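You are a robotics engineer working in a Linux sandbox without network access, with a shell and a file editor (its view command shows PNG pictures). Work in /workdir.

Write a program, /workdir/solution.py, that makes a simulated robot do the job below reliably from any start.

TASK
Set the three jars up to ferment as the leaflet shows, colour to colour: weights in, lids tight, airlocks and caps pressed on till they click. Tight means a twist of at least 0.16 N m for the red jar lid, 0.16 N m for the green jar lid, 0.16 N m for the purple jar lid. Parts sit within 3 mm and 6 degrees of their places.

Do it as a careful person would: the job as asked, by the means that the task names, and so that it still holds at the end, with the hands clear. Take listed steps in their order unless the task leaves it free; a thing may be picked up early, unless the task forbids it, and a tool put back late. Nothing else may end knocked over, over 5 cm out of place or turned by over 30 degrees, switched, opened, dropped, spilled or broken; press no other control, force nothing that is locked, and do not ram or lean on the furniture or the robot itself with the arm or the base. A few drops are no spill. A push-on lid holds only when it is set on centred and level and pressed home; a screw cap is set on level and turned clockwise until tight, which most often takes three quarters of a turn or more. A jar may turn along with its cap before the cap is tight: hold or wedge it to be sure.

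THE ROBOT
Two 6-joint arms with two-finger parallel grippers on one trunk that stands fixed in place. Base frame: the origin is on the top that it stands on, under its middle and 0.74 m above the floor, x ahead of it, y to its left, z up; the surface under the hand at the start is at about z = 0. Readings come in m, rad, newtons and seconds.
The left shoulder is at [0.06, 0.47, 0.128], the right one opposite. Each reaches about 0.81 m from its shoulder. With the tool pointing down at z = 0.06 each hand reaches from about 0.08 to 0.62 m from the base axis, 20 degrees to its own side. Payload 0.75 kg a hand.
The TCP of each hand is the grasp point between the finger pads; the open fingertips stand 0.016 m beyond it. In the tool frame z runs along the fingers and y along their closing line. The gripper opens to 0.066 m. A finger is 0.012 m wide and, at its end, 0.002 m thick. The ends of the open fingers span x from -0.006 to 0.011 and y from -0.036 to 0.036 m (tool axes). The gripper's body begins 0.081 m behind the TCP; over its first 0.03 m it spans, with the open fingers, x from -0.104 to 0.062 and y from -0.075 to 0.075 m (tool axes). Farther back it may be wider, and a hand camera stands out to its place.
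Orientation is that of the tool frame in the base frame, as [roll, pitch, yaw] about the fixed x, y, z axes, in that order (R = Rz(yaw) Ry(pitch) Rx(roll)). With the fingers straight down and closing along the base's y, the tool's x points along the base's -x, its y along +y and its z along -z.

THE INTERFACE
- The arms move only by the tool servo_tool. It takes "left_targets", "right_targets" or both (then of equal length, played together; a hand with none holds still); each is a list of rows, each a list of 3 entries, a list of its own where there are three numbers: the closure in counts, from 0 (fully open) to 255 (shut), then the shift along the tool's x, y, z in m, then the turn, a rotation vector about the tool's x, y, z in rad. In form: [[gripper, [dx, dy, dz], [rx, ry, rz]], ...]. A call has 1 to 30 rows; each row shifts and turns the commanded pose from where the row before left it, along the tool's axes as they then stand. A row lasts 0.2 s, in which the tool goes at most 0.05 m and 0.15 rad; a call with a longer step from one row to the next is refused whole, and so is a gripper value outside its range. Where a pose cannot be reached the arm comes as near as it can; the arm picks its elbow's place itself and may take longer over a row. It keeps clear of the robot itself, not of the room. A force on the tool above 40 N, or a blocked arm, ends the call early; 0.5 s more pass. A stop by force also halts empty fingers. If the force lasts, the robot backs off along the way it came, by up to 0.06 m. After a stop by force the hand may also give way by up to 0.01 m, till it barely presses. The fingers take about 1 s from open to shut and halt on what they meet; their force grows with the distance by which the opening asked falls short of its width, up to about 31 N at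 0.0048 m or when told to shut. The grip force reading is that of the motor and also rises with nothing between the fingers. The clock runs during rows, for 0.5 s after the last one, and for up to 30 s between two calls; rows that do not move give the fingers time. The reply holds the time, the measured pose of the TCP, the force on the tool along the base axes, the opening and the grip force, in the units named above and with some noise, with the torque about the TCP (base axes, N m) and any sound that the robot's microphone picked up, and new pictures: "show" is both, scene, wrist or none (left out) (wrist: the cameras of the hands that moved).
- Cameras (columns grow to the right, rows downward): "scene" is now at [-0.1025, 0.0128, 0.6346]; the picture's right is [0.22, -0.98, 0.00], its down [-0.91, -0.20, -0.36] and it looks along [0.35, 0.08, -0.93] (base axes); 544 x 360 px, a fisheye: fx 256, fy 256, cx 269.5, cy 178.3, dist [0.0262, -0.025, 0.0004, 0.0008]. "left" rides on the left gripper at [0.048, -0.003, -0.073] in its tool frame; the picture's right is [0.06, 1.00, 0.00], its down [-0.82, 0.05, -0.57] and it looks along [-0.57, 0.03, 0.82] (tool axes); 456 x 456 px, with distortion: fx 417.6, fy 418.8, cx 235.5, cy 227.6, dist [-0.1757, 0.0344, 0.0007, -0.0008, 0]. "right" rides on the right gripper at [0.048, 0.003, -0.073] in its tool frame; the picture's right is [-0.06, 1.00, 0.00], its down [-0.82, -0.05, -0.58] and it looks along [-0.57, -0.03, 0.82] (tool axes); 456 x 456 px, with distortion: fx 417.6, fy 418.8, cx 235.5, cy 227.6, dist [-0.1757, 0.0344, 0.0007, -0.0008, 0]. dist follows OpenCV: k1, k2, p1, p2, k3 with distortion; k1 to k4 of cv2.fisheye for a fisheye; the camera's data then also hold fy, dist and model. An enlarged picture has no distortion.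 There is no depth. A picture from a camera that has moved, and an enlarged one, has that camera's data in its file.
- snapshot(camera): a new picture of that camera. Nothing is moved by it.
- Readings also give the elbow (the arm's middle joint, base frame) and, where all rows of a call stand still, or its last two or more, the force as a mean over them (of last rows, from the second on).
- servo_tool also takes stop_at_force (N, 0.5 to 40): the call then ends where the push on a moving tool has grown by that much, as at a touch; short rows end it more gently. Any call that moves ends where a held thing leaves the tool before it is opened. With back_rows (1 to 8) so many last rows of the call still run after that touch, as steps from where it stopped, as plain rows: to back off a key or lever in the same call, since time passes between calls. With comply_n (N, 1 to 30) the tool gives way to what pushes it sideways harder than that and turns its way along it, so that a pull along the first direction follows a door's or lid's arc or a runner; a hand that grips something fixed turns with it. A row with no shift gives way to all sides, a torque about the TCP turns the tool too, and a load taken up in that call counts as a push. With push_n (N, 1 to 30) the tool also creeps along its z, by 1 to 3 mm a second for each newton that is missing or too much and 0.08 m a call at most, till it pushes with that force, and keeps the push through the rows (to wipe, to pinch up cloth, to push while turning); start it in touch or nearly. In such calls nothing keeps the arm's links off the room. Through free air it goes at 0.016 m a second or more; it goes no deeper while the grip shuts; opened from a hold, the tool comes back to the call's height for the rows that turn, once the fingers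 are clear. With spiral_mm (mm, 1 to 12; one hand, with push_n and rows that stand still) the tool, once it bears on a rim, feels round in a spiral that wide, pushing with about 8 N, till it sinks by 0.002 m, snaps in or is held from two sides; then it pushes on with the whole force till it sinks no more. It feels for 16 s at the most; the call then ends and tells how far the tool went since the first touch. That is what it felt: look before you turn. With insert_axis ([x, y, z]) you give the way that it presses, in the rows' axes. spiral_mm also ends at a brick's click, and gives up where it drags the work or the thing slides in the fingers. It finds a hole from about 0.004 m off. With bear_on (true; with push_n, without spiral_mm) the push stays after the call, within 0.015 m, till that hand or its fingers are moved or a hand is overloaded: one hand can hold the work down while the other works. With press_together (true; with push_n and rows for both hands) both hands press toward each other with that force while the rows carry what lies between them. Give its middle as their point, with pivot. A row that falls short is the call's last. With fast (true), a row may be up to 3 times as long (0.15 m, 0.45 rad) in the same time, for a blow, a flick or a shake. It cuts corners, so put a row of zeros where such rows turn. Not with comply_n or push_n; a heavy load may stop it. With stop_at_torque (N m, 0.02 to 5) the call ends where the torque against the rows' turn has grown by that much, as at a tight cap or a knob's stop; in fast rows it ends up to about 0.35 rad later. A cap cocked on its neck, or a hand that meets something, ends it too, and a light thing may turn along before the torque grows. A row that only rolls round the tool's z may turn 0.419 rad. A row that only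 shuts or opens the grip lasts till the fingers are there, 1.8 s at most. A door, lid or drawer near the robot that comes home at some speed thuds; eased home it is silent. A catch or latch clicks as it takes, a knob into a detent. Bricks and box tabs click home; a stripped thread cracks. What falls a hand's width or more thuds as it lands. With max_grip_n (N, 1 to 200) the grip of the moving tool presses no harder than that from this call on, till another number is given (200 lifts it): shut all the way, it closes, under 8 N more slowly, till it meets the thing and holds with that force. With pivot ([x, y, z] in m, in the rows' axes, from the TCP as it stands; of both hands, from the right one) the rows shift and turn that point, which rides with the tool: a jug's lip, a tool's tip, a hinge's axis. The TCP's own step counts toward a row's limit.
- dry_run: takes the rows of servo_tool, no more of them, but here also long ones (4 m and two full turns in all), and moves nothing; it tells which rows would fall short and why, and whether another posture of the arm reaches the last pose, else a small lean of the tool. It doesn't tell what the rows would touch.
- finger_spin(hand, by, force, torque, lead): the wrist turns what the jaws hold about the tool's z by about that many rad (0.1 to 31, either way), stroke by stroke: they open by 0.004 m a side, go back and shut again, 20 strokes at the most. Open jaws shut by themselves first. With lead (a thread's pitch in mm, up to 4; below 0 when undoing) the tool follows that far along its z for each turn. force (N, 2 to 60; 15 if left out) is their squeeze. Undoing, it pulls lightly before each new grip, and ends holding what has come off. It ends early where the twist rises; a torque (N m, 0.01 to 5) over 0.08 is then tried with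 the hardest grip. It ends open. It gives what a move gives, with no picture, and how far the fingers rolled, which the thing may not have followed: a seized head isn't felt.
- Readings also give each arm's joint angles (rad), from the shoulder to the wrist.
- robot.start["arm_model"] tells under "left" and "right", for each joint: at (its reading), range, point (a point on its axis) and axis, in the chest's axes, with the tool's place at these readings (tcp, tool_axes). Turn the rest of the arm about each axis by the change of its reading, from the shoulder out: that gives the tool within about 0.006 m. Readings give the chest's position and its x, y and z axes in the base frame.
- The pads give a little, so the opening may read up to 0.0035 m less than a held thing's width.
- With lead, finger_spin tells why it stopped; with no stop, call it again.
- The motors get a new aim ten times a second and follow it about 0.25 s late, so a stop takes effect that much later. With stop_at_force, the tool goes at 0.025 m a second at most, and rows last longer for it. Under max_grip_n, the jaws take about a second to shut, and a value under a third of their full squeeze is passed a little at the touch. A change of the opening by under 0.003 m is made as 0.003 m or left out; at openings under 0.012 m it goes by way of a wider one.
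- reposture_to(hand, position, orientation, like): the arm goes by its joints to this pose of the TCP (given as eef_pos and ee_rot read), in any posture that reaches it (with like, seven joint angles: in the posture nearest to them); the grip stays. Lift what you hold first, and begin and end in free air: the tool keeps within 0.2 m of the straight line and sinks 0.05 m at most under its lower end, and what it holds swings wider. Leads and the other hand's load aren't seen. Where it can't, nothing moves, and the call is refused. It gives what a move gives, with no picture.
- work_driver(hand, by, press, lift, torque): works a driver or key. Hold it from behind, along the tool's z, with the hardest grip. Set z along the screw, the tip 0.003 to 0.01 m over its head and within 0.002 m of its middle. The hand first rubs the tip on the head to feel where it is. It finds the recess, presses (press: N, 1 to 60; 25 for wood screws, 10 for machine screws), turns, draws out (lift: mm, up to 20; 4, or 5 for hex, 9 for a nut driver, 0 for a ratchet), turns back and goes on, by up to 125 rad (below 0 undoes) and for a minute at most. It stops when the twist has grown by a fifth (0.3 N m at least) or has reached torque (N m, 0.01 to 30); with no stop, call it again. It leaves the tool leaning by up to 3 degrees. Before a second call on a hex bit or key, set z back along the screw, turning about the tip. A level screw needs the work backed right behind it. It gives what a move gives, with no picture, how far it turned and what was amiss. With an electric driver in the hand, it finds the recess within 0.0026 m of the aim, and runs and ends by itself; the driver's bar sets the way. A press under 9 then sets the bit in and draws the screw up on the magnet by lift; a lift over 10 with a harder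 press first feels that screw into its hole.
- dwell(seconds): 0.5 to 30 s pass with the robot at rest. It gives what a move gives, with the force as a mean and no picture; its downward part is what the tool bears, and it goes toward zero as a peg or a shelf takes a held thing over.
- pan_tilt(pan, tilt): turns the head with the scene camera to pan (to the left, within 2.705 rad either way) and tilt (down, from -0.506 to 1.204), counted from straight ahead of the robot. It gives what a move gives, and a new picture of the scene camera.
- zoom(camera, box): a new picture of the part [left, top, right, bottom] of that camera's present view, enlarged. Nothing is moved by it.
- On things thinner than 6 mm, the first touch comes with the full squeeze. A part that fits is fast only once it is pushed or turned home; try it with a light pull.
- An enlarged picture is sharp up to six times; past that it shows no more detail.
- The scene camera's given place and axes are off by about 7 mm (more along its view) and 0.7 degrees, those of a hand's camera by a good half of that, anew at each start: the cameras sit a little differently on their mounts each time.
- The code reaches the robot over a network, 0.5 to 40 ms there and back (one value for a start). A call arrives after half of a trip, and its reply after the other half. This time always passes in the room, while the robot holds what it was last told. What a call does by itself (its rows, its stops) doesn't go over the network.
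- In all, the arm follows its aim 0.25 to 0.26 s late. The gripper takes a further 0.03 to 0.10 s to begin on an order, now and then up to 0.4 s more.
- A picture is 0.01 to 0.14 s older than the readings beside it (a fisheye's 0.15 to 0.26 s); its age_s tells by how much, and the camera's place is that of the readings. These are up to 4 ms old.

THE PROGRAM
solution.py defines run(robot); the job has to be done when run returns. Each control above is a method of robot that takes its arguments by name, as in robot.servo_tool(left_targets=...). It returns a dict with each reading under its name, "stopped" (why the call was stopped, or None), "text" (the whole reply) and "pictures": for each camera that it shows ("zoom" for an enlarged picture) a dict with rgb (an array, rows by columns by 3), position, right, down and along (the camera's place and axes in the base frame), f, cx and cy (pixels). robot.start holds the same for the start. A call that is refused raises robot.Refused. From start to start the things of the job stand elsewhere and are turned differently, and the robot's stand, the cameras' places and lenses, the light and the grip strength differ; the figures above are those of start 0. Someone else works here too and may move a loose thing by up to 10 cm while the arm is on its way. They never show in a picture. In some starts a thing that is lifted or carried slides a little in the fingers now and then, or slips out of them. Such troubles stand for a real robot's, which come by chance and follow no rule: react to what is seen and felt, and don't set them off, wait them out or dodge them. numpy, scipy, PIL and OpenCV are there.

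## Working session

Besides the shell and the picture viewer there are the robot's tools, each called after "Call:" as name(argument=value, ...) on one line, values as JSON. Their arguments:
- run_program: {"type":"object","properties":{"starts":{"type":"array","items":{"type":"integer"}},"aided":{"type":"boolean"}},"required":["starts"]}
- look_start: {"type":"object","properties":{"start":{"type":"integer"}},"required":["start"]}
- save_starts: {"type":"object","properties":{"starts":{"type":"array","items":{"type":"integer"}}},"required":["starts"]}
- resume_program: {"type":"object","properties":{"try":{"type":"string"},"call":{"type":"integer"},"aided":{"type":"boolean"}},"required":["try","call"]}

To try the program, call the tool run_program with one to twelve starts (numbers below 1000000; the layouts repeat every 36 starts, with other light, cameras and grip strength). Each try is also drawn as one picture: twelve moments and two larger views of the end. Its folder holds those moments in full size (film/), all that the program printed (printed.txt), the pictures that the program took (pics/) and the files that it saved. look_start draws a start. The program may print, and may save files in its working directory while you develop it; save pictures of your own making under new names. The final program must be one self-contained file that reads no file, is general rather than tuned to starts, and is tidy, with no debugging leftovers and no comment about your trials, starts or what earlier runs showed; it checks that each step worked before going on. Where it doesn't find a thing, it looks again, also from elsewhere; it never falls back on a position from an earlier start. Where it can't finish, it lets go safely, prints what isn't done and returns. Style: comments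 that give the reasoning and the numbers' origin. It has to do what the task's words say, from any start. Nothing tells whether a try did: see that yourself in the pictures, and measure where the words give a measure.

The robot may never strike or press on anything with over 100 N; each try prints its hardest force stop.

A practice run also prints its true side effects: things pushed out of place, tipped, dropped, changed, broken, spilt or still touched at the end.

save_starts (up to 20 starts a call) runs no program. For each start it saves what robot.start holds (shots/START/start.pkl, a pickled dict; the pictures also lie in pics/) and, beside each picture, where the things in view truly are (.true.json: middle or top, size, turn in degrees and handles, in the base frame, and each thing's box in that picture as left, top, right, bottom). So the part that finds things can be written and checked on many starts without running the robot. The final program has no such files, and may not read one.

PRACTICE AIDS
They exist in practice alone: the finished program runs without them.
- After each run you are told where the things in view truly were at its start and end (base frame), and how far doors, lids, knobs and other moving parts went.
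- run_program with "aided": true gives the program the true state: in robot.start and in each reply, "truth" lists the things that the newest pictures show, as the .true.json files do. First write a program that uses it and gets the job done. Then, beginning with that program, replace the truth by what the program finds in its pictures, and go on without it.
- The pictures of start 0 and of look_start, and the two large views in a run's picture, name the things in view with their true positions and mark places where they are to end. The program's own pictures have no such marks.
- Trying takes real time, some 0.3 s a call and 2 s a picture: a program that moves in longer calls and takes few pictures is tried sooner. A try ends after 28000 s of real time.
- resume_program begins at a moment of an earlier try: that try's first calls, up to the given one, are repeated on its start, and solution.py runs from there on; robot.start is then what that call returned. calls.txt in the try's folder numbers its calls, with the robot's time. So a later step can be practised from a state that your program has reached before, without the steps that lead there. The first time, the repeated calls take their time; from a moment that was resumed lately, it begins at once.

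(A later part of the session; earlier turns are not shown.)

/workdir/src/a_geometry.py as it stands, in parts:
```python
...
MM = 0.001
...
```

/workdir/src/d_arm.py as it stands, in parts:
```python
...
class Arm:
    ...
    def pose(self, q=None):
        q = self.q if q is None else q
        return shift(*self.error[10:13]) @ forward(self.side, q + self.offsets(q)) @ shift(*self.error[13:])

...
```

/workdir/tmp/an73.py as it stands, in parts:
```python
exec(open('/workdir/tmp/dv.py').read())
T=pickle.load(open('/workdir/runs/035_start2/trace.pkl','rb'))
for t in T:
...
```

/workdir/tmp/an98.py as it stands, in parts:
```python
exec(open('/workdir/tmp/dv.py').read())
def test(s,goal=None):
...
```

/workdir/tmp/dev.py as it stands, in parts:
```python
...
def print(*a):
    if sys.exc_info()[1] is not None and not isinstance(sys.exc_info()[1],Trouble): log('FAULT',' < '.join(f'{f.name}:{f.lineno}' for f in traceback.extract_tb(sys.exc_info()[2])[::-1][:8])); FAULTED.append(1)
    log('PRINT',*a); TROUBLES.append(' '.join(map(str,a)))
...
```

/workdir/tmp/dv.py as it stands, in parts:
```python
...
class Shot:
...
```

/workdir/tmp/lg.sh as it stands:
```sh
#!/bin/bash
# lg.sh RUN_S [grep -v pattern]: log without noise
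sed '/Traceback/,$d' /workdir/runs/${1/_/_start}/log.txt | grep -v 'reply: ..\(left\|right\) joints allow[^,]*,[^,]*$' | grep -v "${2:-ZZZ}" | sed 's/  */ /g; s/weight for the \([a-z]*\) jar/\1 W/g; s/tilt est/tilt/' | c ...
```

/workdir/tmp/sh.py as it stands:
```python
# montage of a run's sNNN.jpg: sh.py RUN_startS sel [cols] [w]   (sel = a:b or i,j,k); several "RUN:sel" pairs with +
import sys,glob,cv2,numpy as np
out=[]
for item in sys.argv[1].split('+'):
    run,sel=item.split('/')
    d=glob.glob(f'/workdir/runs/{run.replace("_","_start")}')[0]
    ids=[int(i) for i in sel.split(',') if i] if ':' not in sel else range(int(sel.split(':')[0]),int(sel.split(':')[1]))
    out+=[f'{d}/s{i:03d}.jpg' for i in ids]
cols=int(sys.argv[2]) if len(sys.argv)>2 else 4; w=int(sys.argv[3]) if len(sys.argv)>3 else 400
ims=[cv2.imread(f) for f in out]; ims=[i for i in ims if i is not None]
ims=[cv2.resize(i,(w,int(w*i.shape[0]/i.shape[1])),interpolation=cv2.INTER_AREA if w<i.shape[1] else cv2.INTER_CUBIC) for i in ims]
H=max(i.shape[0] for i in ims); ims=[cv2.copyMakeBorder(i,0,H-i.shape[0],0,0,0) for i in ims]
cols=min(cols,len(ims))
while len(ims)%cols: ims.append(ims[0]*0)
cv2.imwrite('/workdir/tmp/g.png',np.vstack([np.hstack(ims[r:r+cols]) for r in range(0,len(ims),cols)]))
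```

Call:
run_program(starts=[18,20,23,27,29,30,31,32,33,35], aided=true)

```text
start 18: the program ran to its end; ended at 1368 s after 817 calls; force stops 0; side effects: none; picture: runs/037_start18/film.png
truly, at the start (base frame, m): jar of peppers middle [0.284, 0.409, 0.055], turned 148.0 degrees; glass weight middle [0.164, 0.124, 0.012], turned 0.0 degrees; jar of pickles middle [0.387, 0.366, 0.055], turned 114.0 degrees; glass weight middle [0.266, 0.278, 0.012], turned 174.0 degrees; jar of beets middle [0.043, 0.162, 0.055], turned -112.0 degrees; glass weight middle [0.231, 0.164, 0.012], turned 121.0 degrees; red jar lid middle [0.307, -0.19, 0.011], turned -16.0 degrees; red airlock middle [0.432, 0.089, 0.016], turned 138.0 degrees; red airlock cap middle [0.206, -0.222, 0.007], turned -127.0 degrees; green jar lid middle [0.244, -0.081, 0.011], turned -65.0 degrees; green airlock middle [0.229, -0.408, 0.016], turned -174.0 degrees; green airlock cap middle [0.576, -0.307, 0.007], turned 177.0 degrees; purple jar lid middle [0.156, 0.03, 0.011], turned 116.0 degrees; purple airlock middle [0.414, -0.121, 0.016], turned -64.0 degrees; purple airlock cap middle [0.309, -0.309, 0.007], turned 96.0 degrees; leaflet middle [0.578, 0.123, 0.133], turned -85.0 degrees
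truly, at the end (base frame, m): jar of peppers middle [0.35, 0.155, 0.065], turned 88.0 degrees; jar of pickles middle [0.35, 0.05, 0.065], turned 90.0 degrees; jar of beets middle [0.35, -0.055, 0.065], turned 179.0 degrees; red jar lid middle [0.35, 0.155, 0.118], turned -91.0 degrees; red airlock middle [0.35, 0.155, 0.16], turned -49.0 degrees; red airlock cap middle [0.35, 0.155, 0.198], turned -44.0 degrees; green jar lid middle [0.35, 0.05, 0.118], turned 140.0 degrees; green airlock middle [0.35, 0.05, 0.16], turned -82.0 degrees; green airlock cap middle [0.35, 0.05, 0.198], turned 153.0 degrees; purple jar lid middle [0.35, -0.055, 0.118], turned -62.0 degrees; purple airlock middle [0.35, -0.055, 0.16], turned -29.0 degrees; purple airlock cap middle [0.35, -0.055, 0.198], turned -165.0 degrees
calls 817 pics 263 cpu 141 MB 337 troubles 0 faults 0 | All three jars are set up. |

start 20: the program ran to its end; ended at 1512 s after 887 calls; force stops 0; side effects: none; picture: runs/037_start20/film.png
truly, at the start (base frame, m): jar of peppers middle [0.458, 0.081, 0.055], turned -41.0 degrees; glass weight middle [0.192, -0.027, 0.012], turned 125.0 degrees; jar of pickles middle [0.283, 0.396, 0.055], turned -25.0 degrees; glass weight middle [0.439, 0.377, 0.012], turned 41.0 degrees; jar of beets middle [0.158, 0.064, 0.055], turned -177.0 degrees; glass weight middle [0.47, 0.21, 0.012], turned 26.0 degrees; red jar lid middle [0.152, -0.323, 0.011], turned 160.0 degrees; red airlock middle [0.126, -0.22, 0.03], turned 115.0 degrees; red airlock cap middle [0.121, -0.234, 0.007], turned -144.0 degrees; green jar lid middle [0.474, -0.066, 0.011], turned 77.0 degrees; green airlock middle [0.388, -0.252, 0.026], turned -175.0 degrees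; green airlock cap middle [0.249, -0.46, 0.007], turned 160.0 degrees; purple jar lid middle [0.278, -0.309, 0.011], turned 10.0 degrees; purple airlock middle [0.235, -0.173, 0.016], turned 55.0 degrees; purple airlock cap middle [0.466, -0.191, 0.007], turned 164.0 degrees; airlock block middle [0.434, -0.341, 0.011], turned -92.0 degrees
truly, at the end (base frame, m): jar of peppers middle [0.35, 0.105, 0.065], turned -91.0 degrees; jar of pickles middle [0.35, 0.0, 0.065], turned 179.0 degrees; glass weight middle [0.35, 0.104, 0.106], turned 8.0 degrees; jar of beets middle [0.35, -0.105, 0.065], turned 179.0 degrees; red jar lid middle [0.35, 0.105, 0.118], turned -136.0 degrees; red airlock middle [0.35, 0.105, 0.16], turned -150.0 degrees; red airlock cap middle [0.35, 0.105, 0.198], turned 79.0 degrees; green jar lid middle [0.35, 0.0, 0.118], turned -91.0 degrees; green airlock middle [0.35, 0.0, 0.16], turned 159.0 degrees; green airlock cap middle [0.35, 0.0, 0.198], turned 90.0 degrees; purple jar lid middle [0.35, -0.105, 0.118], turned 168.0 degrees; purple airlock middle [0.35, -0.105, 0.16], turned -68.0 degrees; purple airlock cap middle [0.35, -0.105, 0.198], turned 134.0 degrees; airlock block middle [0.434, -0.341, 0.011], turned -92.0 degrees
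calls 887 pics 286 cpu 150 MB 420 troubles 1 faults 0 | All three jars are set up. |

start 23: the program ran to its end; ended at 1342 s after 802 calls; force stops 0; side effects: none; picture: runs/037_start23/film.png
truly, at the start (base frame, m): jar of peppers middle [0.31, 0.321, 0.055], turned 82.0 degrees; glass weight middle [0.421, 0.358, 0.012], turned -142.0 degrees; jar of pickles middle [0.196, 0.201, 0.055], turned 7.0 degrees; glass weight middle [0.414, 0.145, 0.012], turned -160.0 degrees; jar of beets middle [0.199, 0.022, 0.055], turned 116.0 degrees; glass weight middle [0.331, 0.144, 0.012], turned -74.0 degrees; red jar lid middle [0.225, -0.197, 0.011], turned 133.0 degrees; red airlock middle [0.163, -0.246, 0.016], turned 114.0 degrees; red airlock cap middle [0.31, -0.311, 0.007], turned 45.0 degrees; green jar lid middle [0.19, -0.104, 0.011], turned -8.0 degrees; green airlock middle [0.2, -0.491, 0.016], turned -112.0 degrees; green airlock cap middle [0.304, -0.468, 0.007], turned -63.0 degrees; purple jar lid middle [0.431, -0.144, 0.011], turned -177.0 degrees; purple airlock middle [0.273, -0.566, 0.016], turned -108.0 degrees; purple airlock cap middle [0.51, -0.415, 0.007], turned -165.0 degrees; leaflet middle [0.616, -0.132, 0.133], turned -79.0 degrees
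truly, at the end (base frame, m): jar of peppers middle [0.35, 0.005, 0.065], turned 89.0 degrees; glass weight middle [0.349, 0.005, 0.106], turned -106.0 degrees; jar of pickles middle [0.35, -0.1, 0.065], turned 89.0 degrees; jar of beets middle [0.35, -0.205, 0.065], turned 89.0 degrees; red jar lid middle [0.35, 0.005, 0.118], turned -64.0 degrees; red airlock middle [0.35, 0.005, 0.16], turned 179.0 degrees; red airlock cap middle [0.35, 0.005, 0.198], turned 5.0 degrees; green jar lid middle [0.35, -0.1, 0.118], turned 131.0 degrees; green airlock middle [0.35, -0.1, 0.16], turned 162.0 degrees; green airlock cap middle [0.35, -0.1, 0.198], turned 67.0 degrees; purple jar lid middle [0.35, -0.205, 0.118], turned 59.0 degrees; purple airlock middle [0.35, -0.205, 0.16], turned -42.0 degrees; purple airlock cap middle [0.35, -0.205, 0.198], turned -95.0 degrees; airlock block middle [0.42, -0.425, 0.011], turned -90.0 degrees
calls 802 pics 263 cpu 137 MB 335 troubles 0 faults 0 | All three jars are set up. |

start 27: the program ran to its end; ended at 1298 s after 798 calls; force stops 0; side effects: none; picture: runs/037_start27/film.png
truly, at the start (base frame, m): jar of peppers middle [0.259, 0.278, 0.055], turned 13.0 degrees; glass weight middle [0.18, 0.115, 0.012], turned 102.0 degrees; jar of pickles middle [0.276, 0.483, 0.055], turned 100.0 degrees; glass weight middle [0.091, 0.148, 0.012], turned -74.0 degrees; jar of beets middle [0.171, 0.36, 0.055], turned -70.0 degrees; glass weight middle [0.546, 0.572, 0.012], turned -5.0 degrees; red jar lid middle [0.247, -0.112, 0.011], turned 74.0 degrees; red airlock middle [0.155, -0.223, 0.016], turned -125.0 degrees; red airlock cap middle [0.458, -0.077, 0.007], turned -101.0 degrees; green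 jar lid middle [0.457, 0.173, 0.011], turned -46.0 degrees; green airlock middle [0.202, -0.349, 0.016], turned -16.0 degrees; green airlock cap middle [0.367, -0.376, 0.007], turned 164.0 degrees; purple jar lid middle [0.206, -0.011, 0.011], turned 121.0 degrees; purple airlock middle [0.496, 0.054, 0.016], turned -81.0 degrees; purple airlock cap middle [0.35, -0.229, 0.007], turned -91.0 degrees; airlock block middle [0.42, -0.225, 0.011], turned -90.0 degrees
truly, at the end (base frame, m): jar of peppers middle [0.35, 0.205, 0.065], turned -1.0 degrees; jar of pickles middle [0.349, 0.1, 0.065], turned 0.0 degrees; jar of beets middle [0.35, -0.005, 0.065], turned 89.0 degrees; red jar lid middle [0.35, 0.205, 0.118], turned -69.0 degrees; red airlock middle [0.35, 0.205, 0.16], turned 43.0 degrees; red airlock cap middle [0.35, 0.205, 0.198], turned -22.0 degrees; green jar lid middle [0.349, 0.1, 0.118], turned 42.0 degrees; green airlock middle [0.349, 0.1, 0.16], turned -138.0 degrees; green airlock cap middle [0.349, 0.1, 0.198], turned 82.0 degrees; purple jar lid middle [0.35, -0.005, 0.118], turned -21.0 degrees; purple airlock middle [0.35, -0.005, 0.16], turned 172.0 degrees; purple airlock cap middle [0.35, -0.005, 0.198], turned -21.0 degrees
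calls 798 pics 257 cpu 136 MB 350 troubles 0 faults 0 | All three jars are set up. |

start 29: the program ran to its end; ended at 1517 s after 948 calls; force stops 1, the hardest at 40 N; side effects: none; picture: runs/037_start29/film.png
truly, at the start (base frame, m): jar of peppers middle [0.154, 0.155, 0.055], turned 105.0 degrees; glass weight middle [0.253, -0.081, 0.012], turned -77.0 degrees; jar of pickles middle [0.133, 0.343, 0.055], turned -41.0 degrees; glass weight middle [0.279, 0.279, 0.012], turned -62.0 degrees; jar of beets middle [0.38, 0.241, 0.055], turned 107.0 degrees; glass weight middle [0.271, 0.455, 0.012], turned -175.0 degrees; red jar lid middle [0.073, -0.275, 0.011], turned -108.0 degrees; red airlock middle [0.309, -0.222, 0.016], turned -108.0 degrees; red airlock cap middle [0.158, -0.173, 0.007], turned -72.0 degrees; green jar lid middle [0.267, -0.268, 0.011], turned -152.0 degrees; green airlock middle [0.445, -0.433, 0.016], turned -78.0 degrees; green airlock cap middle [0.448, -0.028, 0.007], turned -164.0 degrees; purple jar lid middle [0.569, -0.265, 0.011], turned -110.0 degrees; purple airlock middle [0.254, 0.007, 0.016], turned 169.0 degrees; purple airlock cap middle [0.245, -0.367, 0.007], turned -17.0 degrees; airlock block middle [0.423, -0.308, 0.011], turned -89.0 degrees
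truly, at the end (base frame, m): jar of peppers middle [0.35, 0.105, 0.065], turned 90.0 degrees; jar of pickles middle [0.35, 0.0, 0.065], turned 89.0 degrees; glass weight middle [0.349, 0.002, 0.106], turned -133.0 degrees; jar of beets middle [0.35, -0.105, 0.065], turned -1.0 degrees; red jar lid middle [0.35, 0.105, 0.118], turned -15.0 degrees; red airlock middle [0.35, 0.105, 0.16], turned 33.0 degrees; red airlock cap middle [0.35, 0.105, 0.198], turned -30.0 degrees; green jar lid middle [0.35, 0.0, 0.118], turned -37.0 degrees; green airlock middle [0.35, 0.0, 0.16], turned -36.0 degrees; green airlock cap middle [0.35, 0.0, 0.198], turned 126.0 degrees; purple jar lid middle [0.35, -0.105, 0.118], turned 108.0 degrees; purple airlock middle [0.35, -0.105, 0.16], turned -34.0 degrees; purple airlock cap middle [0.35, -0.105, 0.198], turned -98.0 degrees; airlock block middle [0.423, -0.308, 0.011], turned -89.0 degrees
calls 948 pics 262 cpu 158 MB 335 troubles 0 faults 0 | All three jars are set up. |

start 30: the program ran to its end; ended at 1364 s after 854 calls; force stops 0; side effects: none; picture: runs/037_start30/film.png
truly, at the start (base frame, m): jar of peppers middle [0.229, 0.291, 0.055], turned -85.0 degrees; glass weight middle [0.468, 0.231, 0.012], turned 43.0 degrees; jar of pickles middle [0.213, 0.459, 0.055], turned -161.0 degrees; glass weight middle [0.564, 0.393, 0.012], turned -6.0 degrees; jar of beets middle [0.219, 0.112, 0.055], turned -104.0 degrees; glass weight middle [0.376, 0.364, 0.012], turned 80.0 degrees; red jar lid middle [0.289, -0.29, 0.011], turned 114.0 degrees; red airlock middle [0.487, -0.22, 0.016], turned -34.0 degrees; red airlock cap middle [0.25, 0.024, 0.007], turned -98.0 degrees; green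 jar lid middle [0.111, 0.034, 0.011], turned -4.0 degrees; green airlock middle [0.192, -0.211, 0.016], turned 100.0 degrees; green airlock cap middle [0.251, -0.189, 0.007], turned 22.0 degrees; purple jar lid middle [0.259, -0.058, 0.011], turned -143.0 degrees; purple airlock middle [0.487, -0.349, 0.016], turned -113.0 degrees; purple airlock cap middle [0.32, -0.211, 0.007], turned -178.0 degrees; airlock block middle [0.42, -0.225, 0.011], turned -90.0 degrees
truly, at the end (base frame, m): jar of peppers middle [0.35, 0.205, 0.065], turned 179.0 degrees; glass weight middle [0.35, -0.004, 0.106], turned 109.0 degrees; jar of pickles middle [0.35, 0.1, 0.065], turned -1.0 degrees; jar of beets middle [0.349, -0.005, 0.065], turned 180.0 degrees; red jar lid middle [0.35, 0.205, 0.118], turned 33.0 degrees; red airlock middle [0.35, 0.205, 0.16], turned -3.0 degrees; red airlock cap middle [0.35, 0.205, 0.198], turned -34.0 degrees; green jar lid middle [0.35, 0.1, 0.118], turned 144.0 degrees; green airlock middle [0.35, 0.1, 0.16], turned -142.0 degrees; green airlock cap middle [0.35, 0.1, 0.198], turned 72.0 degrees; purple jar lid middle [0.349, -0.005, 0.118], turned -65.0 degrees; purple airlock middle [0.349, -0.005, 0.16], turned -176.0 degrees; purple airlock cap middle [0.349, -0.005, 0.198], turned -78.0 degrees
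calls 854 pics 258 cpu 142 MB 334 troubles 0 faults 0 | All three jars are set up. |

start 31: the program ran to its end; ended at 1481 s after 899 calls; force stops 1, the hardest at 40 N; side effects: none; picture: runs/037_start31/film.png
truly, at the start (base frame, m): jar of peppers middle [0.251, 0.29, 0.055], turned 43.0 degrees; glass weight middle [0.193, 0.509, 0.012], turned -167.0 degrees; jar of pickles middle [0.504, 0.365, 0.055], turned 101.0 degrees; glass weight middle [0.248, 0.425, 0.012], turned 75.0 degrees; jar of beets middle [0.24, 0.163, 0.055], turned -1.0 degrees; glass weight middle [0.339, 0.532, 0.012], turned 174.0 degrees; red jar lid middle [0.163, -0.139, 0.011], turned -9.0 degrees; red airlock middle [0.449, -0.202, 0.016], turned 20.0 degrees; red airlock cap middle [0.467, -0.144, 0.007], turned 101.0 degrees; green jar lid middle [0.174, -0.306, 0.011], turned 109.0 degrees; green airlock middle [0.514, -0.233, 0.016], turned -145.0 degrees; green airlock cap middle [0.191, 0.031, 0.007], turned -158.0 degrees; purple jar lid middle [0.154, 0.155, 0.011], turned -95.0 degrees; purple airlock middle [0.169, -0.213, 0.016], turned 131.0 degrees; purple airlock cap middle [0.252, -0.291, 0.007], turned 33.0 degrees; airlock block middle [0.421, -0.265, 0.011], turned -74.0 degrees
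truly, at the end (base frame, m): jar of peppers middle [0.35, 0.205, 0.065], turned -1.0 degrees; jar of pickles middle [0.35, 0.1, 0.065], turned 89.0 degrees; jar of beets middle [0.349, -0.005, 0.065], turned -90.0 degrees; red jar lid middle [0.35, 0.205, 0.118], turned 126.0 degrees; red airlock middle [0.35, 0.205, 0.16], turned 64.0 degrees; red airlock cap middle [0.35, 0.205, 0.198], turned -59.0 degrees; green jar lid middle [0.35, 0.1, 0.118], turned -106.0 degrees; green airlock middle [0.35, 0.1, 0.16], turned -172.0 degrees; green airlock cap middle [0.35, 0.1, 0.198], turned -77.0 degrees; purple jar lid middle [0.349, -0.005, 0.118], turned 179.0 degrees; purple airlock middle [0.349, -0.005, 0.16], turned 178.0 degrees; purple airlock cap middle [0.349, -0.005, 0.198], turned -47.0 degrees
calls 899 pics 283 cpu 158 MB 353 troubles 1 faults 0 | All three jars are set up. |

start 32: the program ran to its end; ended at 1450 s after 912 calls; force stops 0; side effects: none; picture: runs/037_start32/film.png
truly, at the start (base frame, m): jar of peppers middle [0.246, 0.248, 0.055], turned 84.0 degrees; glass weight middle [0.524, 0.439, 0.012], turned 57.0 degrees; jar of pickles middle [0.481, 0.34, 0.055], turned -72.0 degrees; glass weight middle [0.398, 0.375, 0.012], turned 167.0 degrees; jar of beets middle [0.171, 0.033, 0.055], turned 180.0 degrees; glass weight middle [0.191, 0.431, 0.012], turned 115.0 degrees; red jar lid middle [0.134, -0.296, 0.011], turned -49.0 degrees; red airlock middle [0.277, -0.28, 0.016], turned -125.0 degrees; red airlock cap middle [0.215, -0.183, 0.007], turned -64.0 degrees; green jar lid middle [0.254, 0.066, 0.011], turned -91.0 degrees; green airlock middle [0.37, -0.28, 0.016], turned -90.0 degrees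; green airlock cap middle [0.496, -0.053, 0.007], turned -40.0 degrees; purple jar lid middle [0.215, -0.419, 0.011], turned -165.0 degrees; purple airlock middle [0.427, -0.385, 0.016], turned 146.0 degrees; purple airlock cap middle [0.236, -0.1, 0.007], turned -175.0 degrees; airlock block middle [0.42, -0.225, 0.011], turned -90.0 degrees
truly, at the end (base frame, m): jar of peppers middle [0.35, 0.205, 0.065], turned -1.0 degrees; jar of pickles middle [0.35, 0.1, 0.065], turned 180.0 degrees; jar of beets middle [0.35, -0.005, 0.065], turned 179.0 degrees; red jar lid middle [0.35, 0.205, 0.118], turned 70.0 degrees; red airlock middle [0.35, 0.205, 0.16], turned 6.0 degrees; red airlock cap middle [0.35, 0.205, 0.198], turned 7.0 degrees; green jar lid middle [0.35, 0.1, 0.118], turned -132.0 degrees; green airlock middle [0.35, 0.1, 0.16], turned -112.0 degrees; green airlock cap middle [0.35, 0.1, 0.198], turned -60.0 degrees; purple jar lid middle [0.35, -0.005, 0.118], turned -71.0 degrees; purple airlock middle [0.35, -0.005, 0.16], turned -67.0 degrees; purple airlock cap middle [0.35, -0.005, 0.198], turned -94.0 degrees
calls 912 pics 263 cpu 142 MB 335 troubles 0 faults 0 | All three jars are set up. |

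start 33: the program ran to its end; ended at 1426 s after 874 calls; force stops 0; side effects: none; picture: runs/037_start33/film.png
truly, at the start (base frame, m): jar of peppers middle [0.162, 0.27, 0.055], turned 62.0 degrees; glass weight middle [0.454, 0.119, 0.012], turned 113.0 degrees; jar of pickles middle [0.273, 0.479, 0.055], turned 51.0 degrees; glass weight middle [0.245, 0.149, 0.012], turned -21.0 degrees; jar of beets middle [0.399, 0.357, 0.055], turned 40.0 degrees; glass weight middle [0.477, 0.218, 0.012], turned -69.0 degrees; red jar lid middle [0.187, -0.346, 0.011], turned -88.0 degrees; red airlock middle [0.263, -0.098, 0.016], turned -11.0 degrees; red airlock cap middle [0.139, 0.039, 0.007], turned -119.0 degrees; green jar lid middle [0.228, 0.075, 0.011], turned -85.0 degrees; green airlock middle [0.413, -0.368, 0.016], turned 175.0 degrees; green airlock cap middle [0.37, -0.399, 0.007], turned 104.0 degrees; purple jar lid middle [0.171, -0.209, 0.011], turned -55.0 degrees; purple airlock middle [0.442, -0.046, 0.016], turned 69.0 degrees; purple airlock cap middle [0.166, -0.124, 0.007], turned 54.0 degrees; airlock block middle [0.383, -0.253, 0.011], turned -93.0 degrees
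truly, at the end (base frame, m): jar of peppers middle [0.35, 0.205, 0.065], turned -2.0 degrees; jar of pickles middle [0.35, 0.1, 0.065], turned -1.0 degrees; jar of beets middle [0.35, -0.005, 0.065], turned -90.0 degrees; red jar lid middle [0.35, 0.205, 0.118], turned 87.0 degrees; red airlock middle [0.35, 0.205, 0.16], turned 38.0 degrees; red airlock cap middle [0.35, 0.205, 0.198], turned -83.0 degrees; green jar lid middle [0.35, 0.1, 0.118], turned 173.0 degrees; green airlock middle [0.35, 0.1, 0.16], turned -142.0 degrees; green airlock cap middle [0.35, 0.1, 0.198], turned 35.0 degrees; purple jar lid middle [0.35, -0.005, 0.118], turned -175.0 degrees; purple airlock middle [0.35, -0.005, 0.16], turned -179.0 degrees; purple airlock cap middle [0.35, -0.005, 0.198], turned 124.0 degrees
calls 874 pics 277 cpu 164 MB 335 troubles 1 faults 0 | All three jars are set up. |

start 35: the program ran to its end; ended at 1551 s after 909 calls; force stops 0; side effects: none; picture: runs/037_start35/film.png
truly, at the start (base frame, m): jar of peppers middle [0.514, 0.472, 0.055], turned 131.0 degrees; glass weight middle [0.508, 0.385, 0.012], turned -2.0 degrees; jar of pickles middle [0.226, 0.349, 0.055], turned -69.0 degrees; glass weight middle [0.367, 0.371, 0.012], turned 149.0 degrees; jar of beets middle [0.362, 0.543, 0.055], turned -34.0 degrees; glass weight middle [0.582, 0.267, 0.012], turned -19.0 degrees; red jar lid middle [0.33, -0.419, 0.011], turned 78.0 degrees; red airlock middle [0.426, -0.03, 0.016], turned -132.0 degrees; red airlock cap middle [0.157, 0.152, 0.007], turned 141.0 degrees; green jar lid middle [0.244, -0.26, 0.011], turned -97.0 degrees; green airlock middle [0.491, -0.031, 0.016], turned 110.0 degrees;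 green airlock cap middle [0.036, -0.103, 0.007], turned 56.0 degrees; purple jar lid middle [0.248, 0.016, 0.011], turned 73.0 degrees; purple airlock middle [0.483, 0.127, 0.016], turned -89.0 degrees; purple airlock cap middle [0.127, 0.019, 0.007], turned -14.0 degrees; airlock block middle [0.42, -0.275, 0.011], turned -90.0 degrees
truly, at the end (base frame, m): jar of peppers middle [0.35, 0.155, 0.065], turned -1.0 degrees; jar of pickles middle [0.35, 0.051, 0.065], turned 180.0 degrees; jar of beets middle [0.35, -0.034, 0.068], turned -180.0 degrees; red jar lid middle [0.35, 0.155, 0.118], turned 28.0 degrees; red airlock middle [0.35, 0.155, 0.16], turned 44.0 degrees; red airlock cap middle [0.35, 0.155, 0.198], turned 141.0 degrees; green jar lid middle [0.35, 0.051, 0.118], turned 129.0 degrees; green airlock middle [0.35, 0.051, 0.16], turned -150.0 degrees; green airlock cap middle [0.35, 0.051, 0.198], turned -64.0 degrees; purple jar lid middle [0.35, 0.0, 0.108], turned -168.0 degrees; purple airlock middle [0.483, 0.127, 0.016], turned -89.0 degrees; purple airlock cap middle [0.127, 0.019, 0.007], turned -14.0 degrees
calls 909 pics 299 cpu 162 MB 352 troubles 7 faults 0 | Not done: purple lid, purple airlock, purple cap | pJ[ 0 21  3] pW[  0  28 -12] pL[  0  34 -13] pA[ 134  160 -147] pC[-223   54 -194]
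```

```bash
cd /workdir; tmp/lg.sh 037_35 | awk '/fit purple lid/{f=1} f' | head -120
```

```text
[499 882] ======== fit purple lid (state 499) cpu 92
[499 882] arched left None
[508 888] changed: green jar lid [346.6 52.7 118. ] tilt 0 from [ 239. -256.7 11. ]
[508 888] survey 0.1s 8 of 8 
[508 888] pick purple lid right tilt 0 open 66 h 11 cost 1.1 cpu 93
[508 888] arched right None
[511 898] sight purple lid chg [ 0.4 -0. 1.1] at [243.4 20.3 11.1] true-est [ 1. -1. -0.1] tilt 0 true 0 s60
[520 908] hold purple lid w=54.9 sc 0.77 chg [ 0.1 -0.1 0.5] [ 0.2 0.2 -0. ] at [244.5 22. 24.2] true-est [ 1. -0.7 -0.2] tilt 1 true 1 s61
[520 908] arched right purple lid
[522 914] hold purple lid w=54.9 sc 0.77 chg [ 0.2 0.4 -0.2] [ 0.1 0.4 -0. ] at [348.1 -52. 136.5] true-est [-0.1 -0.3 0.5] tilt 1 true 1 s62
[526 917] hold purple lid w=54.9 sc 0.75 chg [-0.2 0.1 0.5] [ 0.1 -0.1 -0. ] at [346.2 -52.7 136.2] true-est [-0.1 -0.6 0.8] tilt 1 true 0 s63
[526 917] lined up [0. 0. 0.]
[533 924] lower to 2.5 off [-0.7 0.8 6.4] [-0.1 -0.5 0.1] F [-5. -6. 6.] Tz -0.02 w 54.9
[534 925] hold purple lid w=54.9 sc 0.77 chg [-0.3 0.1 0.2] [-0.2 -0.8 -0. ] at [345.3 -51.2 123.2] true-est [-0.2 -1.1 0.8] tilt 1 true 0 s64
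[535 931] twist 192 -> False turned 84 q2 1.10 off [ 0.7 -0. 7. ] [ 0.2 0.1 -83.6] F [4. 4. 5.] Tz 0.06 w 54.9
[537 938] twist 108 -> False turned 167 q2 1.10 off [ 0.4 -0.7 6.1] [ -0.1 -0.1 -167.3] F [2. 2. 6.] Tz 0.10 w 54.9
[539 942] twist 24 -> False turned 191 q2 1.10 off [ 0.4 -0.9 5.9] [ 0.1 0.1 169.2] F [5. 5. 7.] Tz 0.10 w 54.9
[547 963] reply: ['stopped in row 14 (right hand): the torque grew by the amount asked; the commanded pose is now the measured one']
[548 964] twist 312 -> True turned 231 q2 1.11 off [-1. -0.7 5. ] [ 0.1 -0. 80.9] F [11. 18. 6.] Tz -0.01 w 54.2
[560 978] proof False turned 231 [-13, 7, 10, 8, 6, 9, 9, 12, 9, 9, 8, 9, 9] off [-1.9 -1.5 5. ] [ 0.1 -0.3 71.9] F [ 4. 7. -0.] Tz 0.09 w 54.2
[562 980] reply: ['stopped in row 5 (right hand): the torque grew by the amount asked; the commanded pose is now the measured one']
[563 981] twist 264 -> True turned 241 q2 1.15 off [-1.8 -2.1 5.1] [ 0.7 -0.7 62.6] F [11. 15. 4.] Tz 0.03 w 54.2
[575 995] proof False turned 241 [-9, 7, 9, 9, 6, 11, 7, 9, 11, 2, 9, 7, 6] off [-2.2 -2.2 5.3] [ 0.7 -1. 53.3] F [ 3. 5. -5.] Tz 0.06 w 54.2
[577 1004] twist 240 -> False turned 324 q2 1.13 off [-0.8 -0.5 4. ] [ 0.5 0.1 -30.1] F [5. 7. 6.] Tz 0.09 w 54.2
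[579 1013] twist 162 -> False turned 407 q2 1.13 off [-0.6 -1.3 3. ] [ 0.3 0.6 -113.5] F [ 9. 12. 8.] Tz 0.08 w 54.2
[581 1016] reply: ['stopped in row 5 (right hand): the torque grew by the amount asked; the commanded pose is now the measured one']
[582 1016] twist 78 -> True turned 416 q2 1.14 off [-0.1 -1.5 2.7] [ 0.6 1.1 -121.8] F [12. 18. 6.] Tz -0.01 w 54.2
[594 1030] proof False turned 416 [-10, 2, 8, 12, 6, 8, 7, 9, 6, 10, 8, 5, 4] off [-0.4 -2. 2.8] [ 0.9 1.2 -131. ] F [ 2. 3. -7.] Tz 0.04 w 54.2
[596 1038] twist 60 -> False turned 475 q2 1.14 off [ 0.1 -2.6 1.8] [ -0.2 -0.7 169.6] F [-4. -4. -1.] Tz 0.08 w 54.2
[604 1060] reply: ['stopped in row 13 (right hand): the torque grew by the amount asked; the commanded pose is now the measured one']
[605 1061] twist 312 -> True turned 512 q2 1.12 off [-0.2 -0.5 0.9] [ 0.2 0.1 85.2] F [10. 13. 2.] Tz -0.03 w 54.2
[610 1067] proof True turned 512 [-12, 4, 22, 28, 29, 36] off [ 0.2 -0.3 0.8] [ 0.2 -0.1 82.6] F [7. 8. 0.] Tz 0.36 w 54.2
[611 1068] let go purple lid off [ 0.2 -0.4 -1. ] [ 0.1 -0.3 172.7] F [5. 9. 0.] Tz -0.02 w 54.2
[615 1073] confirm purple lid False [0. 0. 0.] [0. 0.] at [346. -52.3 117. ] true-est [ 0.3 55. -9. ] tilt 0 true 41 turned 512 s65
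[615 1073] arched right None
[618 1084] confirm purple lid False [0. 0. 0.] [0. 0.] at [346. -52.3 117. ] true-est [ 0.3 55. -9. ] tilt 0 true 41 turned 512 s66
[618 1084] arched right None
[620 1091] confirm purple lid False [0. 0. 0.] [0. 0.] at [346. -52.3 117. ] true-est [ 0.3 55. -9. ] tilt 0 true 41 turned 512 s67
[620 1091] PRINT purple lid: the purple lid does not show in its place
[621 1094] arched right None
[630 1098] changed: jar of beets [346.2 -32.3 68. ] tilt 41 from [345.1 -51.3 65. ]
[630 1098] changed: glass weight [346.3 -4.3 98. ] tilt 41 
[630 1098] changed: purple jar lid [346.3 2.7 108. ] tilt 41 from [244.4 19.3 11. ]
[630 1098] survey 0.5s 8 of 8 s68 
 BAD purple lid (0.50) at [433.9 -3.7 10. ] true-est [-87.5 6.4 98. ] tilt 0 true 41 true [346.3 2.7 108. ]
[630 1098] arched right None
[632 1108] arched right None
[635 1117] sight LOST purple lid at [433.9 -3.7 10. ] true-est [-87.5 6.4 98. ] tilt 0 true 41 s70
[635 1117] PRINT purple lid: the purple lid is not where it was
[636 1120] arched right None
[646 1128] survey 0.5s 8 of 8 s71 
 BAD purple lid (0.49) at [434.3 -3.6 10. ] true-est [-88. 6.3 98. ] tilt 0 true 41 true [346.3 2.7 108. ]
[646 1128] arched right None
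[649 1139] arched right None
[652 1150] sight LOST purple lid at [434.3 -3.6 10. ] true-est [-88. 6.3 98. ] tilt 0 true 41 s73
[652 1150] PRINT purple lid: the purple lid is not where it was
[653 1152] arched right None
[663 1160] survey 0.4s 8 of 8 s74 
 BAD purple lid (0.50) at [435.3 -3.2 10. ] true-est [-89. 6. 98.] tilt 0 true 41 true [346.3 2.7 108. ]
[663 1160] arched right None
[666 1172] arched right None
[669 1183] sight LOST purple lid at [435.3 -3.2 10. ] true-est [-89. 6. 98.] tilt 0 true 41 s76
[669 1183] PRINT purple lid: the purple lid is not where it was
[670 1185] arched right None
[680 1194] survey 0.5s 8 of 8 s77 
 BAD purple lid (0.49) at [433.9 -3.7 10. ] true-est [-87.6 6.4 98. ] tilt 0 true 41 true [346.3 2.7 108. ]
[680 1194] arched right None
[683 1206] arched right None
[686 1217] sight LOST purple lid at [433.9 -3.7 10. ] true-est [-87.6 6.4 98. ] tilt 0 true 41 s79
[686 1217] PRINT purple lid: the purple lid is not where it was
[687 1219] arched right None
[697 1227] survey 0.6s 8 of 8 s80 
 BAD purple lid (0.49) at [434.5 -3.3 10. ] true-est [-88.1 6. 98. ] tilt 0 true 41 true [346.3 2.7 108. ]
[697 1227] arched right None
[700 1238] arched right None
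[703 1249] sight LOST purple lid at [434.5 -3.3 10. ] true-est [-88.1 6. 98. ] tilt 0 true 41 s82
[703 1249] PRINT purple lid: the purple lid is not where it was
[704 1252] arched right None
[714 1260] survey 0.4s 8 of 8 s83 
 BAD purple lid (0.48) at [433.9 -3.7 10. ] true-est [-87.5 6.4 98. ] tilt 0 true 41 true [346.3 2.7 108. ]
[714 1260] arched right None
[716 1269] arched right None
[719 1278] sight LOST purple lid at [433.9 -3.7 10. ] true-est [-87.5 6.4 98. ] tilt 0 true 41 s85
[719 1278] PRINT purple lid: the purple lid is not where it was
[720 1280] ======== fit green airlock (state 720) cpu 126
[720 1280] arched right None
[730 1294] survey 0.3s 8 of 8 s86 
 BAD purple lid (0.49) at [433.9 -3.4 10. ] true-est [-87.5 6.2 98. ] tilt 0 true 41 true [346.3 2.7 108. ]
[730 1294] detour green airlock to [ 300. -200. 16.]
[730 1294] pick green airlock right tilt -75 open 45 h 49 cost 2.1 cpu 129
[730 1294] arched right None
[732 1304] arched right None
[734 1307] sight green airlock chg [-0.5 0.4 -0.1] at [486.7 -29.1 15.6] true-est [0.5 0.1 0.4] tilt 90 true 90 s88
[734 1307] arched right None
[742 1319] hold green airlock w=30.4 sc 0.72 chg [ 0.2 0.1 -0.2] [-0. 0.1 -0.2] at [487. -29.6 31.8] true-est [0.1 0.6 0.2] tilt 90 true 90 s89
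[742 1319] arched right green airlock
[744 1325] hold green airlock w=30.4 sc 0.68 chg [-0.1 0.3 -0.2] [-0. -0. -0.1] at [ 299.9 -200.7 34.9] true-est [ 0.3 -1.4 -0.9] tilt 90 true 91 s90
[746 1328] lower to -2.0 off [ 0.6 -0.4 0.6] [-0.1 0. -0.3] F [ 2. -1. 14.] Tz 0.16 w 30.4
[746 1328] let go green airlock off [ 0.6 -0.4 0.6] [-0.1 0. -0.3] F [ 2. -1. 14.] Tz 0.16 w 30.4
[748 1332] pick green airlock right tilt -52 open 45 h 49 cost 0.9 cpu 133
[748 1332] arched right None
[750 1334] arched right None
[752 1336] sight green airlock chg [-4.7 -2.1 0.6] at [ 295.3 -202.1 16.6] true-est [ 1. -0.9 -0.6] tilt 89 true 90 s92
[752 1336] arched right None
[760 1349] hold green airlock w=30.1 sc 0.61 chg [ 0.3 0.5 -0.9] [-0.4 -1.4 -1.1] at [ 293.9 -203.1 27.2] true-est [-0.7 -0.9 -0.2] tilt 91 true 90 s93
[760 1349] arched right green airlock
[762 1357] hold green airlock w=30.1 sc 0.63 chg [ 0.6 -0.7 -0.8] [0.1 0.8 0.2] at [344.1 55.1 175.5] true-est [ 0.6 -0.3 0.5] tilt 1 true 1 s94
[766 1361] hold green airlock w=30.1 sc 0.63 chg [ 0.4 0.1 -0.1] [-0.1 0.4 -0.2] at [347.1 52.4 174.9] true-est [0.5 0.4 0.1] tilt 0 true 0 s95
[766 1361] lined up [ 0.7 -0.8 1.1]
[770 1366] lower to -1.0 off [1.8 1.1 1.1] [ 0. -0.9 0.3] F [ 0. 8. 10.] Tz -0.36 w 30.1
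[771 1367] bear 3 off [1.1 0.6 0.7] [-0.1 -0.6 0.2] F [-1. -6. 6.] Tz 0.32 w 30.1
[772 1368] bear 6 off [1. 0.4 0.6] [-0.1 -0.6 0.1] F [ 3. 10. 14.] Tz -0.02 w 30.1
[773 1370] bear 9 off [ 0.5 -0.6 0.6] [-0.1 -0.4 -0.3] F [ 0. -4. 10.] Tz 0.39 w 30.1
[774 1371] bear 12 off [-0.1 -1. 0.6] [-0. -0.5 -0.2] F [ 5. 18. 20.] Tz -0.33 w 30.1
[775 1372] bear 15 off [-0.2 -0.9 0.6] [ 0. -0.6 -0.1] F [ 1. 0. 17.] Tz 0.23 w 30.1
[776 1373] bear 18 off [-0.4 -1. 0.4] [-0. -0.5 -0. ] F [ 4. 9. 22.] Tz 0.19 w 30.1
[777 1374] reply: ['heard: snap']
[777 1374] bear 21 off [-0.9 -1.7 -0.6] [-0.2 -0.4 -0.2] F [ 2. 7. 24.] Tz 0.26 w 30.1
[778 1375] let go green airlock off [-0.5 -2.5 1. ] [ 0.4 -0.5 -160.1] F [ 1. -1. -4.] Tz 0.15 w 30.1
[782 1380] confirm green airlock True [-0.5 -0.7 1.6] [ 0. -0.3] at [346.6 52.7 159.3] true-est [ 1. -0. 0.7] tilt 0 true 0 turned 0 s96
```

View /workdir/runs/037_start35/film.png

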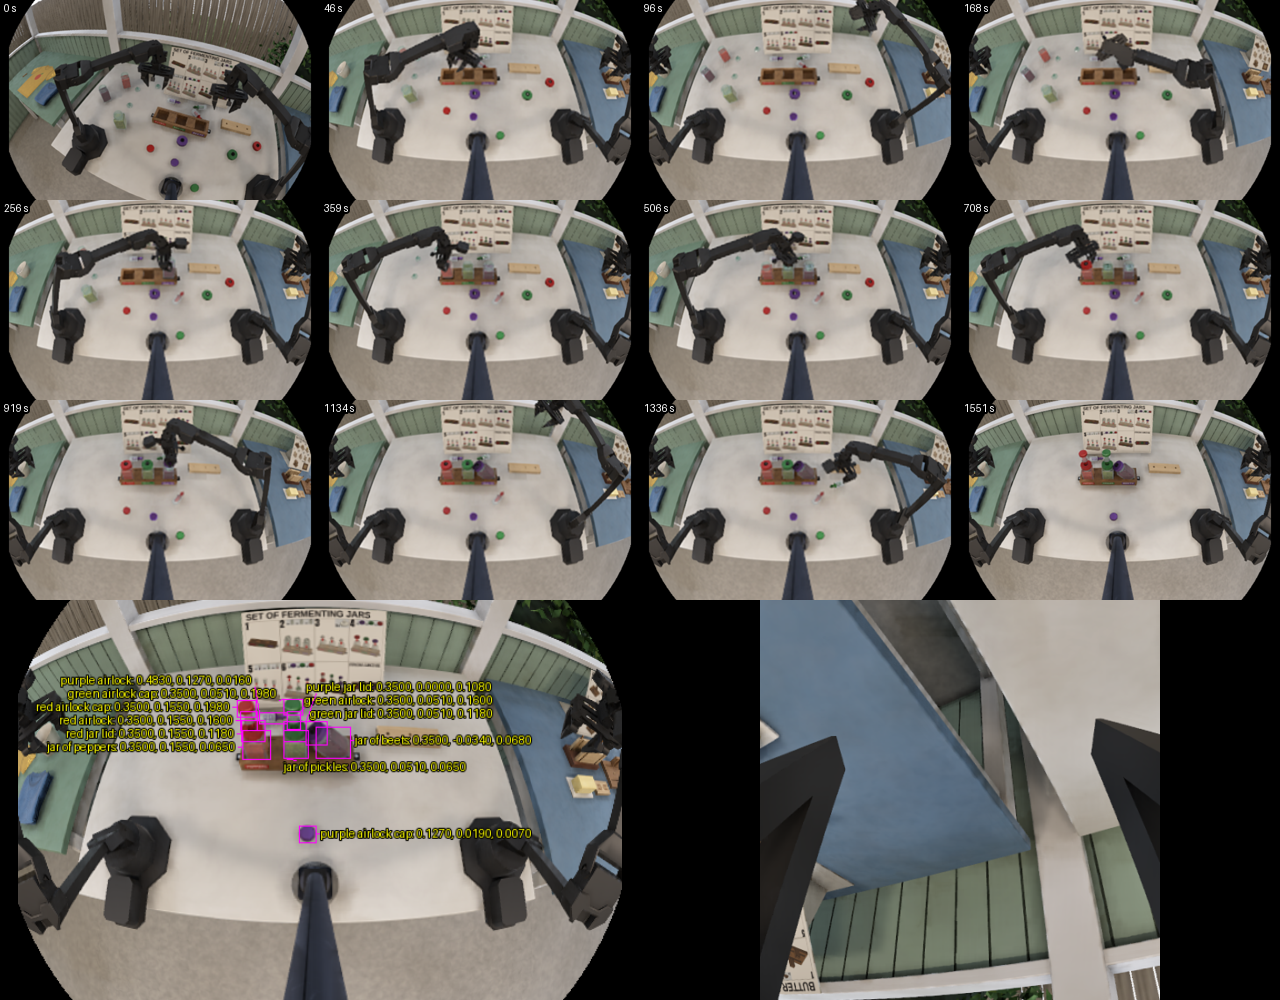

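```bash
cd /workdir && sed -n '604,618p' runs/037_start35/calls.txt | cut -c1-220; cat > tmp/an99.py <<'EOF'
exec(open('/workdir/tmp/dv.py').read())
run,a,b,n=sys.argv[1],int(sys.argv[2]),int(sys.argv[3]),int(sys.argv[4])
d='/workdir/runs/'+run.replace('_','_start'); s=Shot(run,n)
T=pickle.load(open(d+'/trace.pkl','rb')); S,F=pickle.load(open(d+'/moves.pkl','rb'))
for t in T:
    if a<=t[0]<=b:
        q=np.array(t[2])[[0,1,3,4,5,6]]*([-1,1,1,-1,1,-1] if t[1]=='left' else 1); arm=s.arms[t[1]=='right']; P=arm.pose(q)
        print(t[0],q,'tcp',P[:3,3]/MM,'z',P[:3,2],'y',P[:3,1],'F',t[3],t[4],t[5])
for f in F:
    if a<=f[0]<=b: print('follow',f[0],'goal',f[3],'way',f[4],'cmd',f[5],'q',f[6],f[7])
EOF
python tmp/an99.py 037_35 603 616 65; python tmp/sh.py 037_35/64,65,66,67 4 400
```

```text
604 1060.4 s servo_tool
605 1061.2 s reposture_to
606 1062.3 s servo_tool
607 1063.5 s servo_tool
608 1064.6 s servo_tool
609 1065.8 s servo_tool
610 1066.9 s servo_tool
611 1068.1 s servo_tool
612 1069.0 s servo_tool
613 1070.6 s servo_tool
614 1072.1 s servo_tool
615 1072.9 s servo_tool
616 1078.8 s servo_tool
617 1083.7 s servo_tool
618 1084.5 s servo_tool
603 [ 0.96  0.54  1.11  0.01  1.47 -2.7 ] tcp [345.53 -52.07 126.55] z [ 0.  0. -1.] y [ 0.52 -0.85 -0.  ] F [-3.1, -5.4, 1.1] None 0.01
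604 [ 0.96  0.54  1.11  0.02  1.47 -2.06] tcp [346.21 -52.26 126.55] z [-0.  0. -1.] y [-0.09 -1.   -0.  ] F [-1.6, -1.5, -1.4] stopped in row 13 (right hand): the torque grew by the amount asked; the commanded pose is now the measured one -0.12
606 [ 0.96  0.54  1.12  0.02  1.47 -2.06] tcp [345.95 -52.63 125.95] z [-0.  0. -1.] y [-0.09 -1.    0.  ] F [9.0, 13.7, 2.8] None 0.04
607 [ 0.96  0.54  1.12  0.02  1.47 -2.06] tcp [345.95 -52.63 125.95] z [-0.  0. -1.] y [-0.09 -1.    0.  ] F [5.4, 8.5, 0.5] None 0.22
608 [ 0.96  0.54  1.12  0.02  1.47 -2.04] tcp [346.07 -52.47 125.95] z [-0.  0. -1.] y [-0.11 -0.99 -0.  ] F [6.1, 8.1, -0.7] None 0.28
609 [ 0.96  0.54  1.12  0.02  1.47 -2.03] tcp [346.05 -52.51 125.36] z [-0.  0. -1.] y [-0.12 -0.99 -0.  ] F [10.5, 14.7, 2.7] None 0.29
610 [ 0.96  0.54  1.12  0.02  1.47 -2.02] tcp [346.28 -52.18 126.37] z [ 0.  0. -1.] y [-0.13 -0.99 -0.  ] F [6.7, 8.2, 0.3] None 0.36
611 [ 0.96  0.54  1.12  0.02  1.47 -2.02] tcp [346.28 -52.18 126.37] z [ 0.  0. -1.] y [-0.13 -0.99 -0.  ] F [4.7, 8.8, 0.1] None -0.02
612 [ 0.96  0.54  1.12  0.02  1.47 -2.02] tcp [346.12 -52.06 126.37] z [-0.  0. -1.] y [-0.13 -0.99 -0.  ] F [4.4, 8.8, -2.0] None -0.01
613 [ 0.96  0.53  1.04  0.02  1.55 -2.02] tcp [344.54 -51.86 152.37] z [-0.01  0.01 -1.  ] y [-0.13 -0.99 -0.01] F [1.7, 4.0, -11.3] None -0.04
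614 [ 0.93  0.57  0.89  0.02  1.67 -2.05] tcp [359.88 -55.29 179.52] z [-0.01  0.01 -1.  ] y [-0.13 -0.99 -0.01] F [-13.0, -17.8, -7.7] None -0.04
615 [ 0.93  0.57  0.89  0.02  1.67 -2.05] tcp [360.04 -55.08 180.72] z [-0.    0.01 -1.  ] y [-0.13 -0.99 -0.01] F [-13.6, -17.0, -7.7] None -0.01
616 [0.76 0.68 0.81 0.45 1.69 0.4 ] tcp [379.43 -48.57 166.77] z [-0.33  0.26 -0.91] y [-0.35  0.86  0.38] F [-18.0, -15.7, -6.3] None -0.1
follow 613 goal [ 0.96  0.54  1.04  0.02  1.55 -2.02] way [ 0. -1. -1.  0.  1.  0.] cmd [ 0.96  0.47  1.03  0.02  1.55 -2.03] q [ 0.96  0.53  1.04  0.02  1.55 -2.02] True
follow 614 goal [ 0.94  0.57  0.88  0.02  1.67 -2.04] way [-1.  1. -1. -1.  1. -1.] cmd [ 0.93  0.57  0.87  0.02  1.68 -2.05] q [ 0.93  0.57  0.89  0.02  1.67 -2.05] True
```

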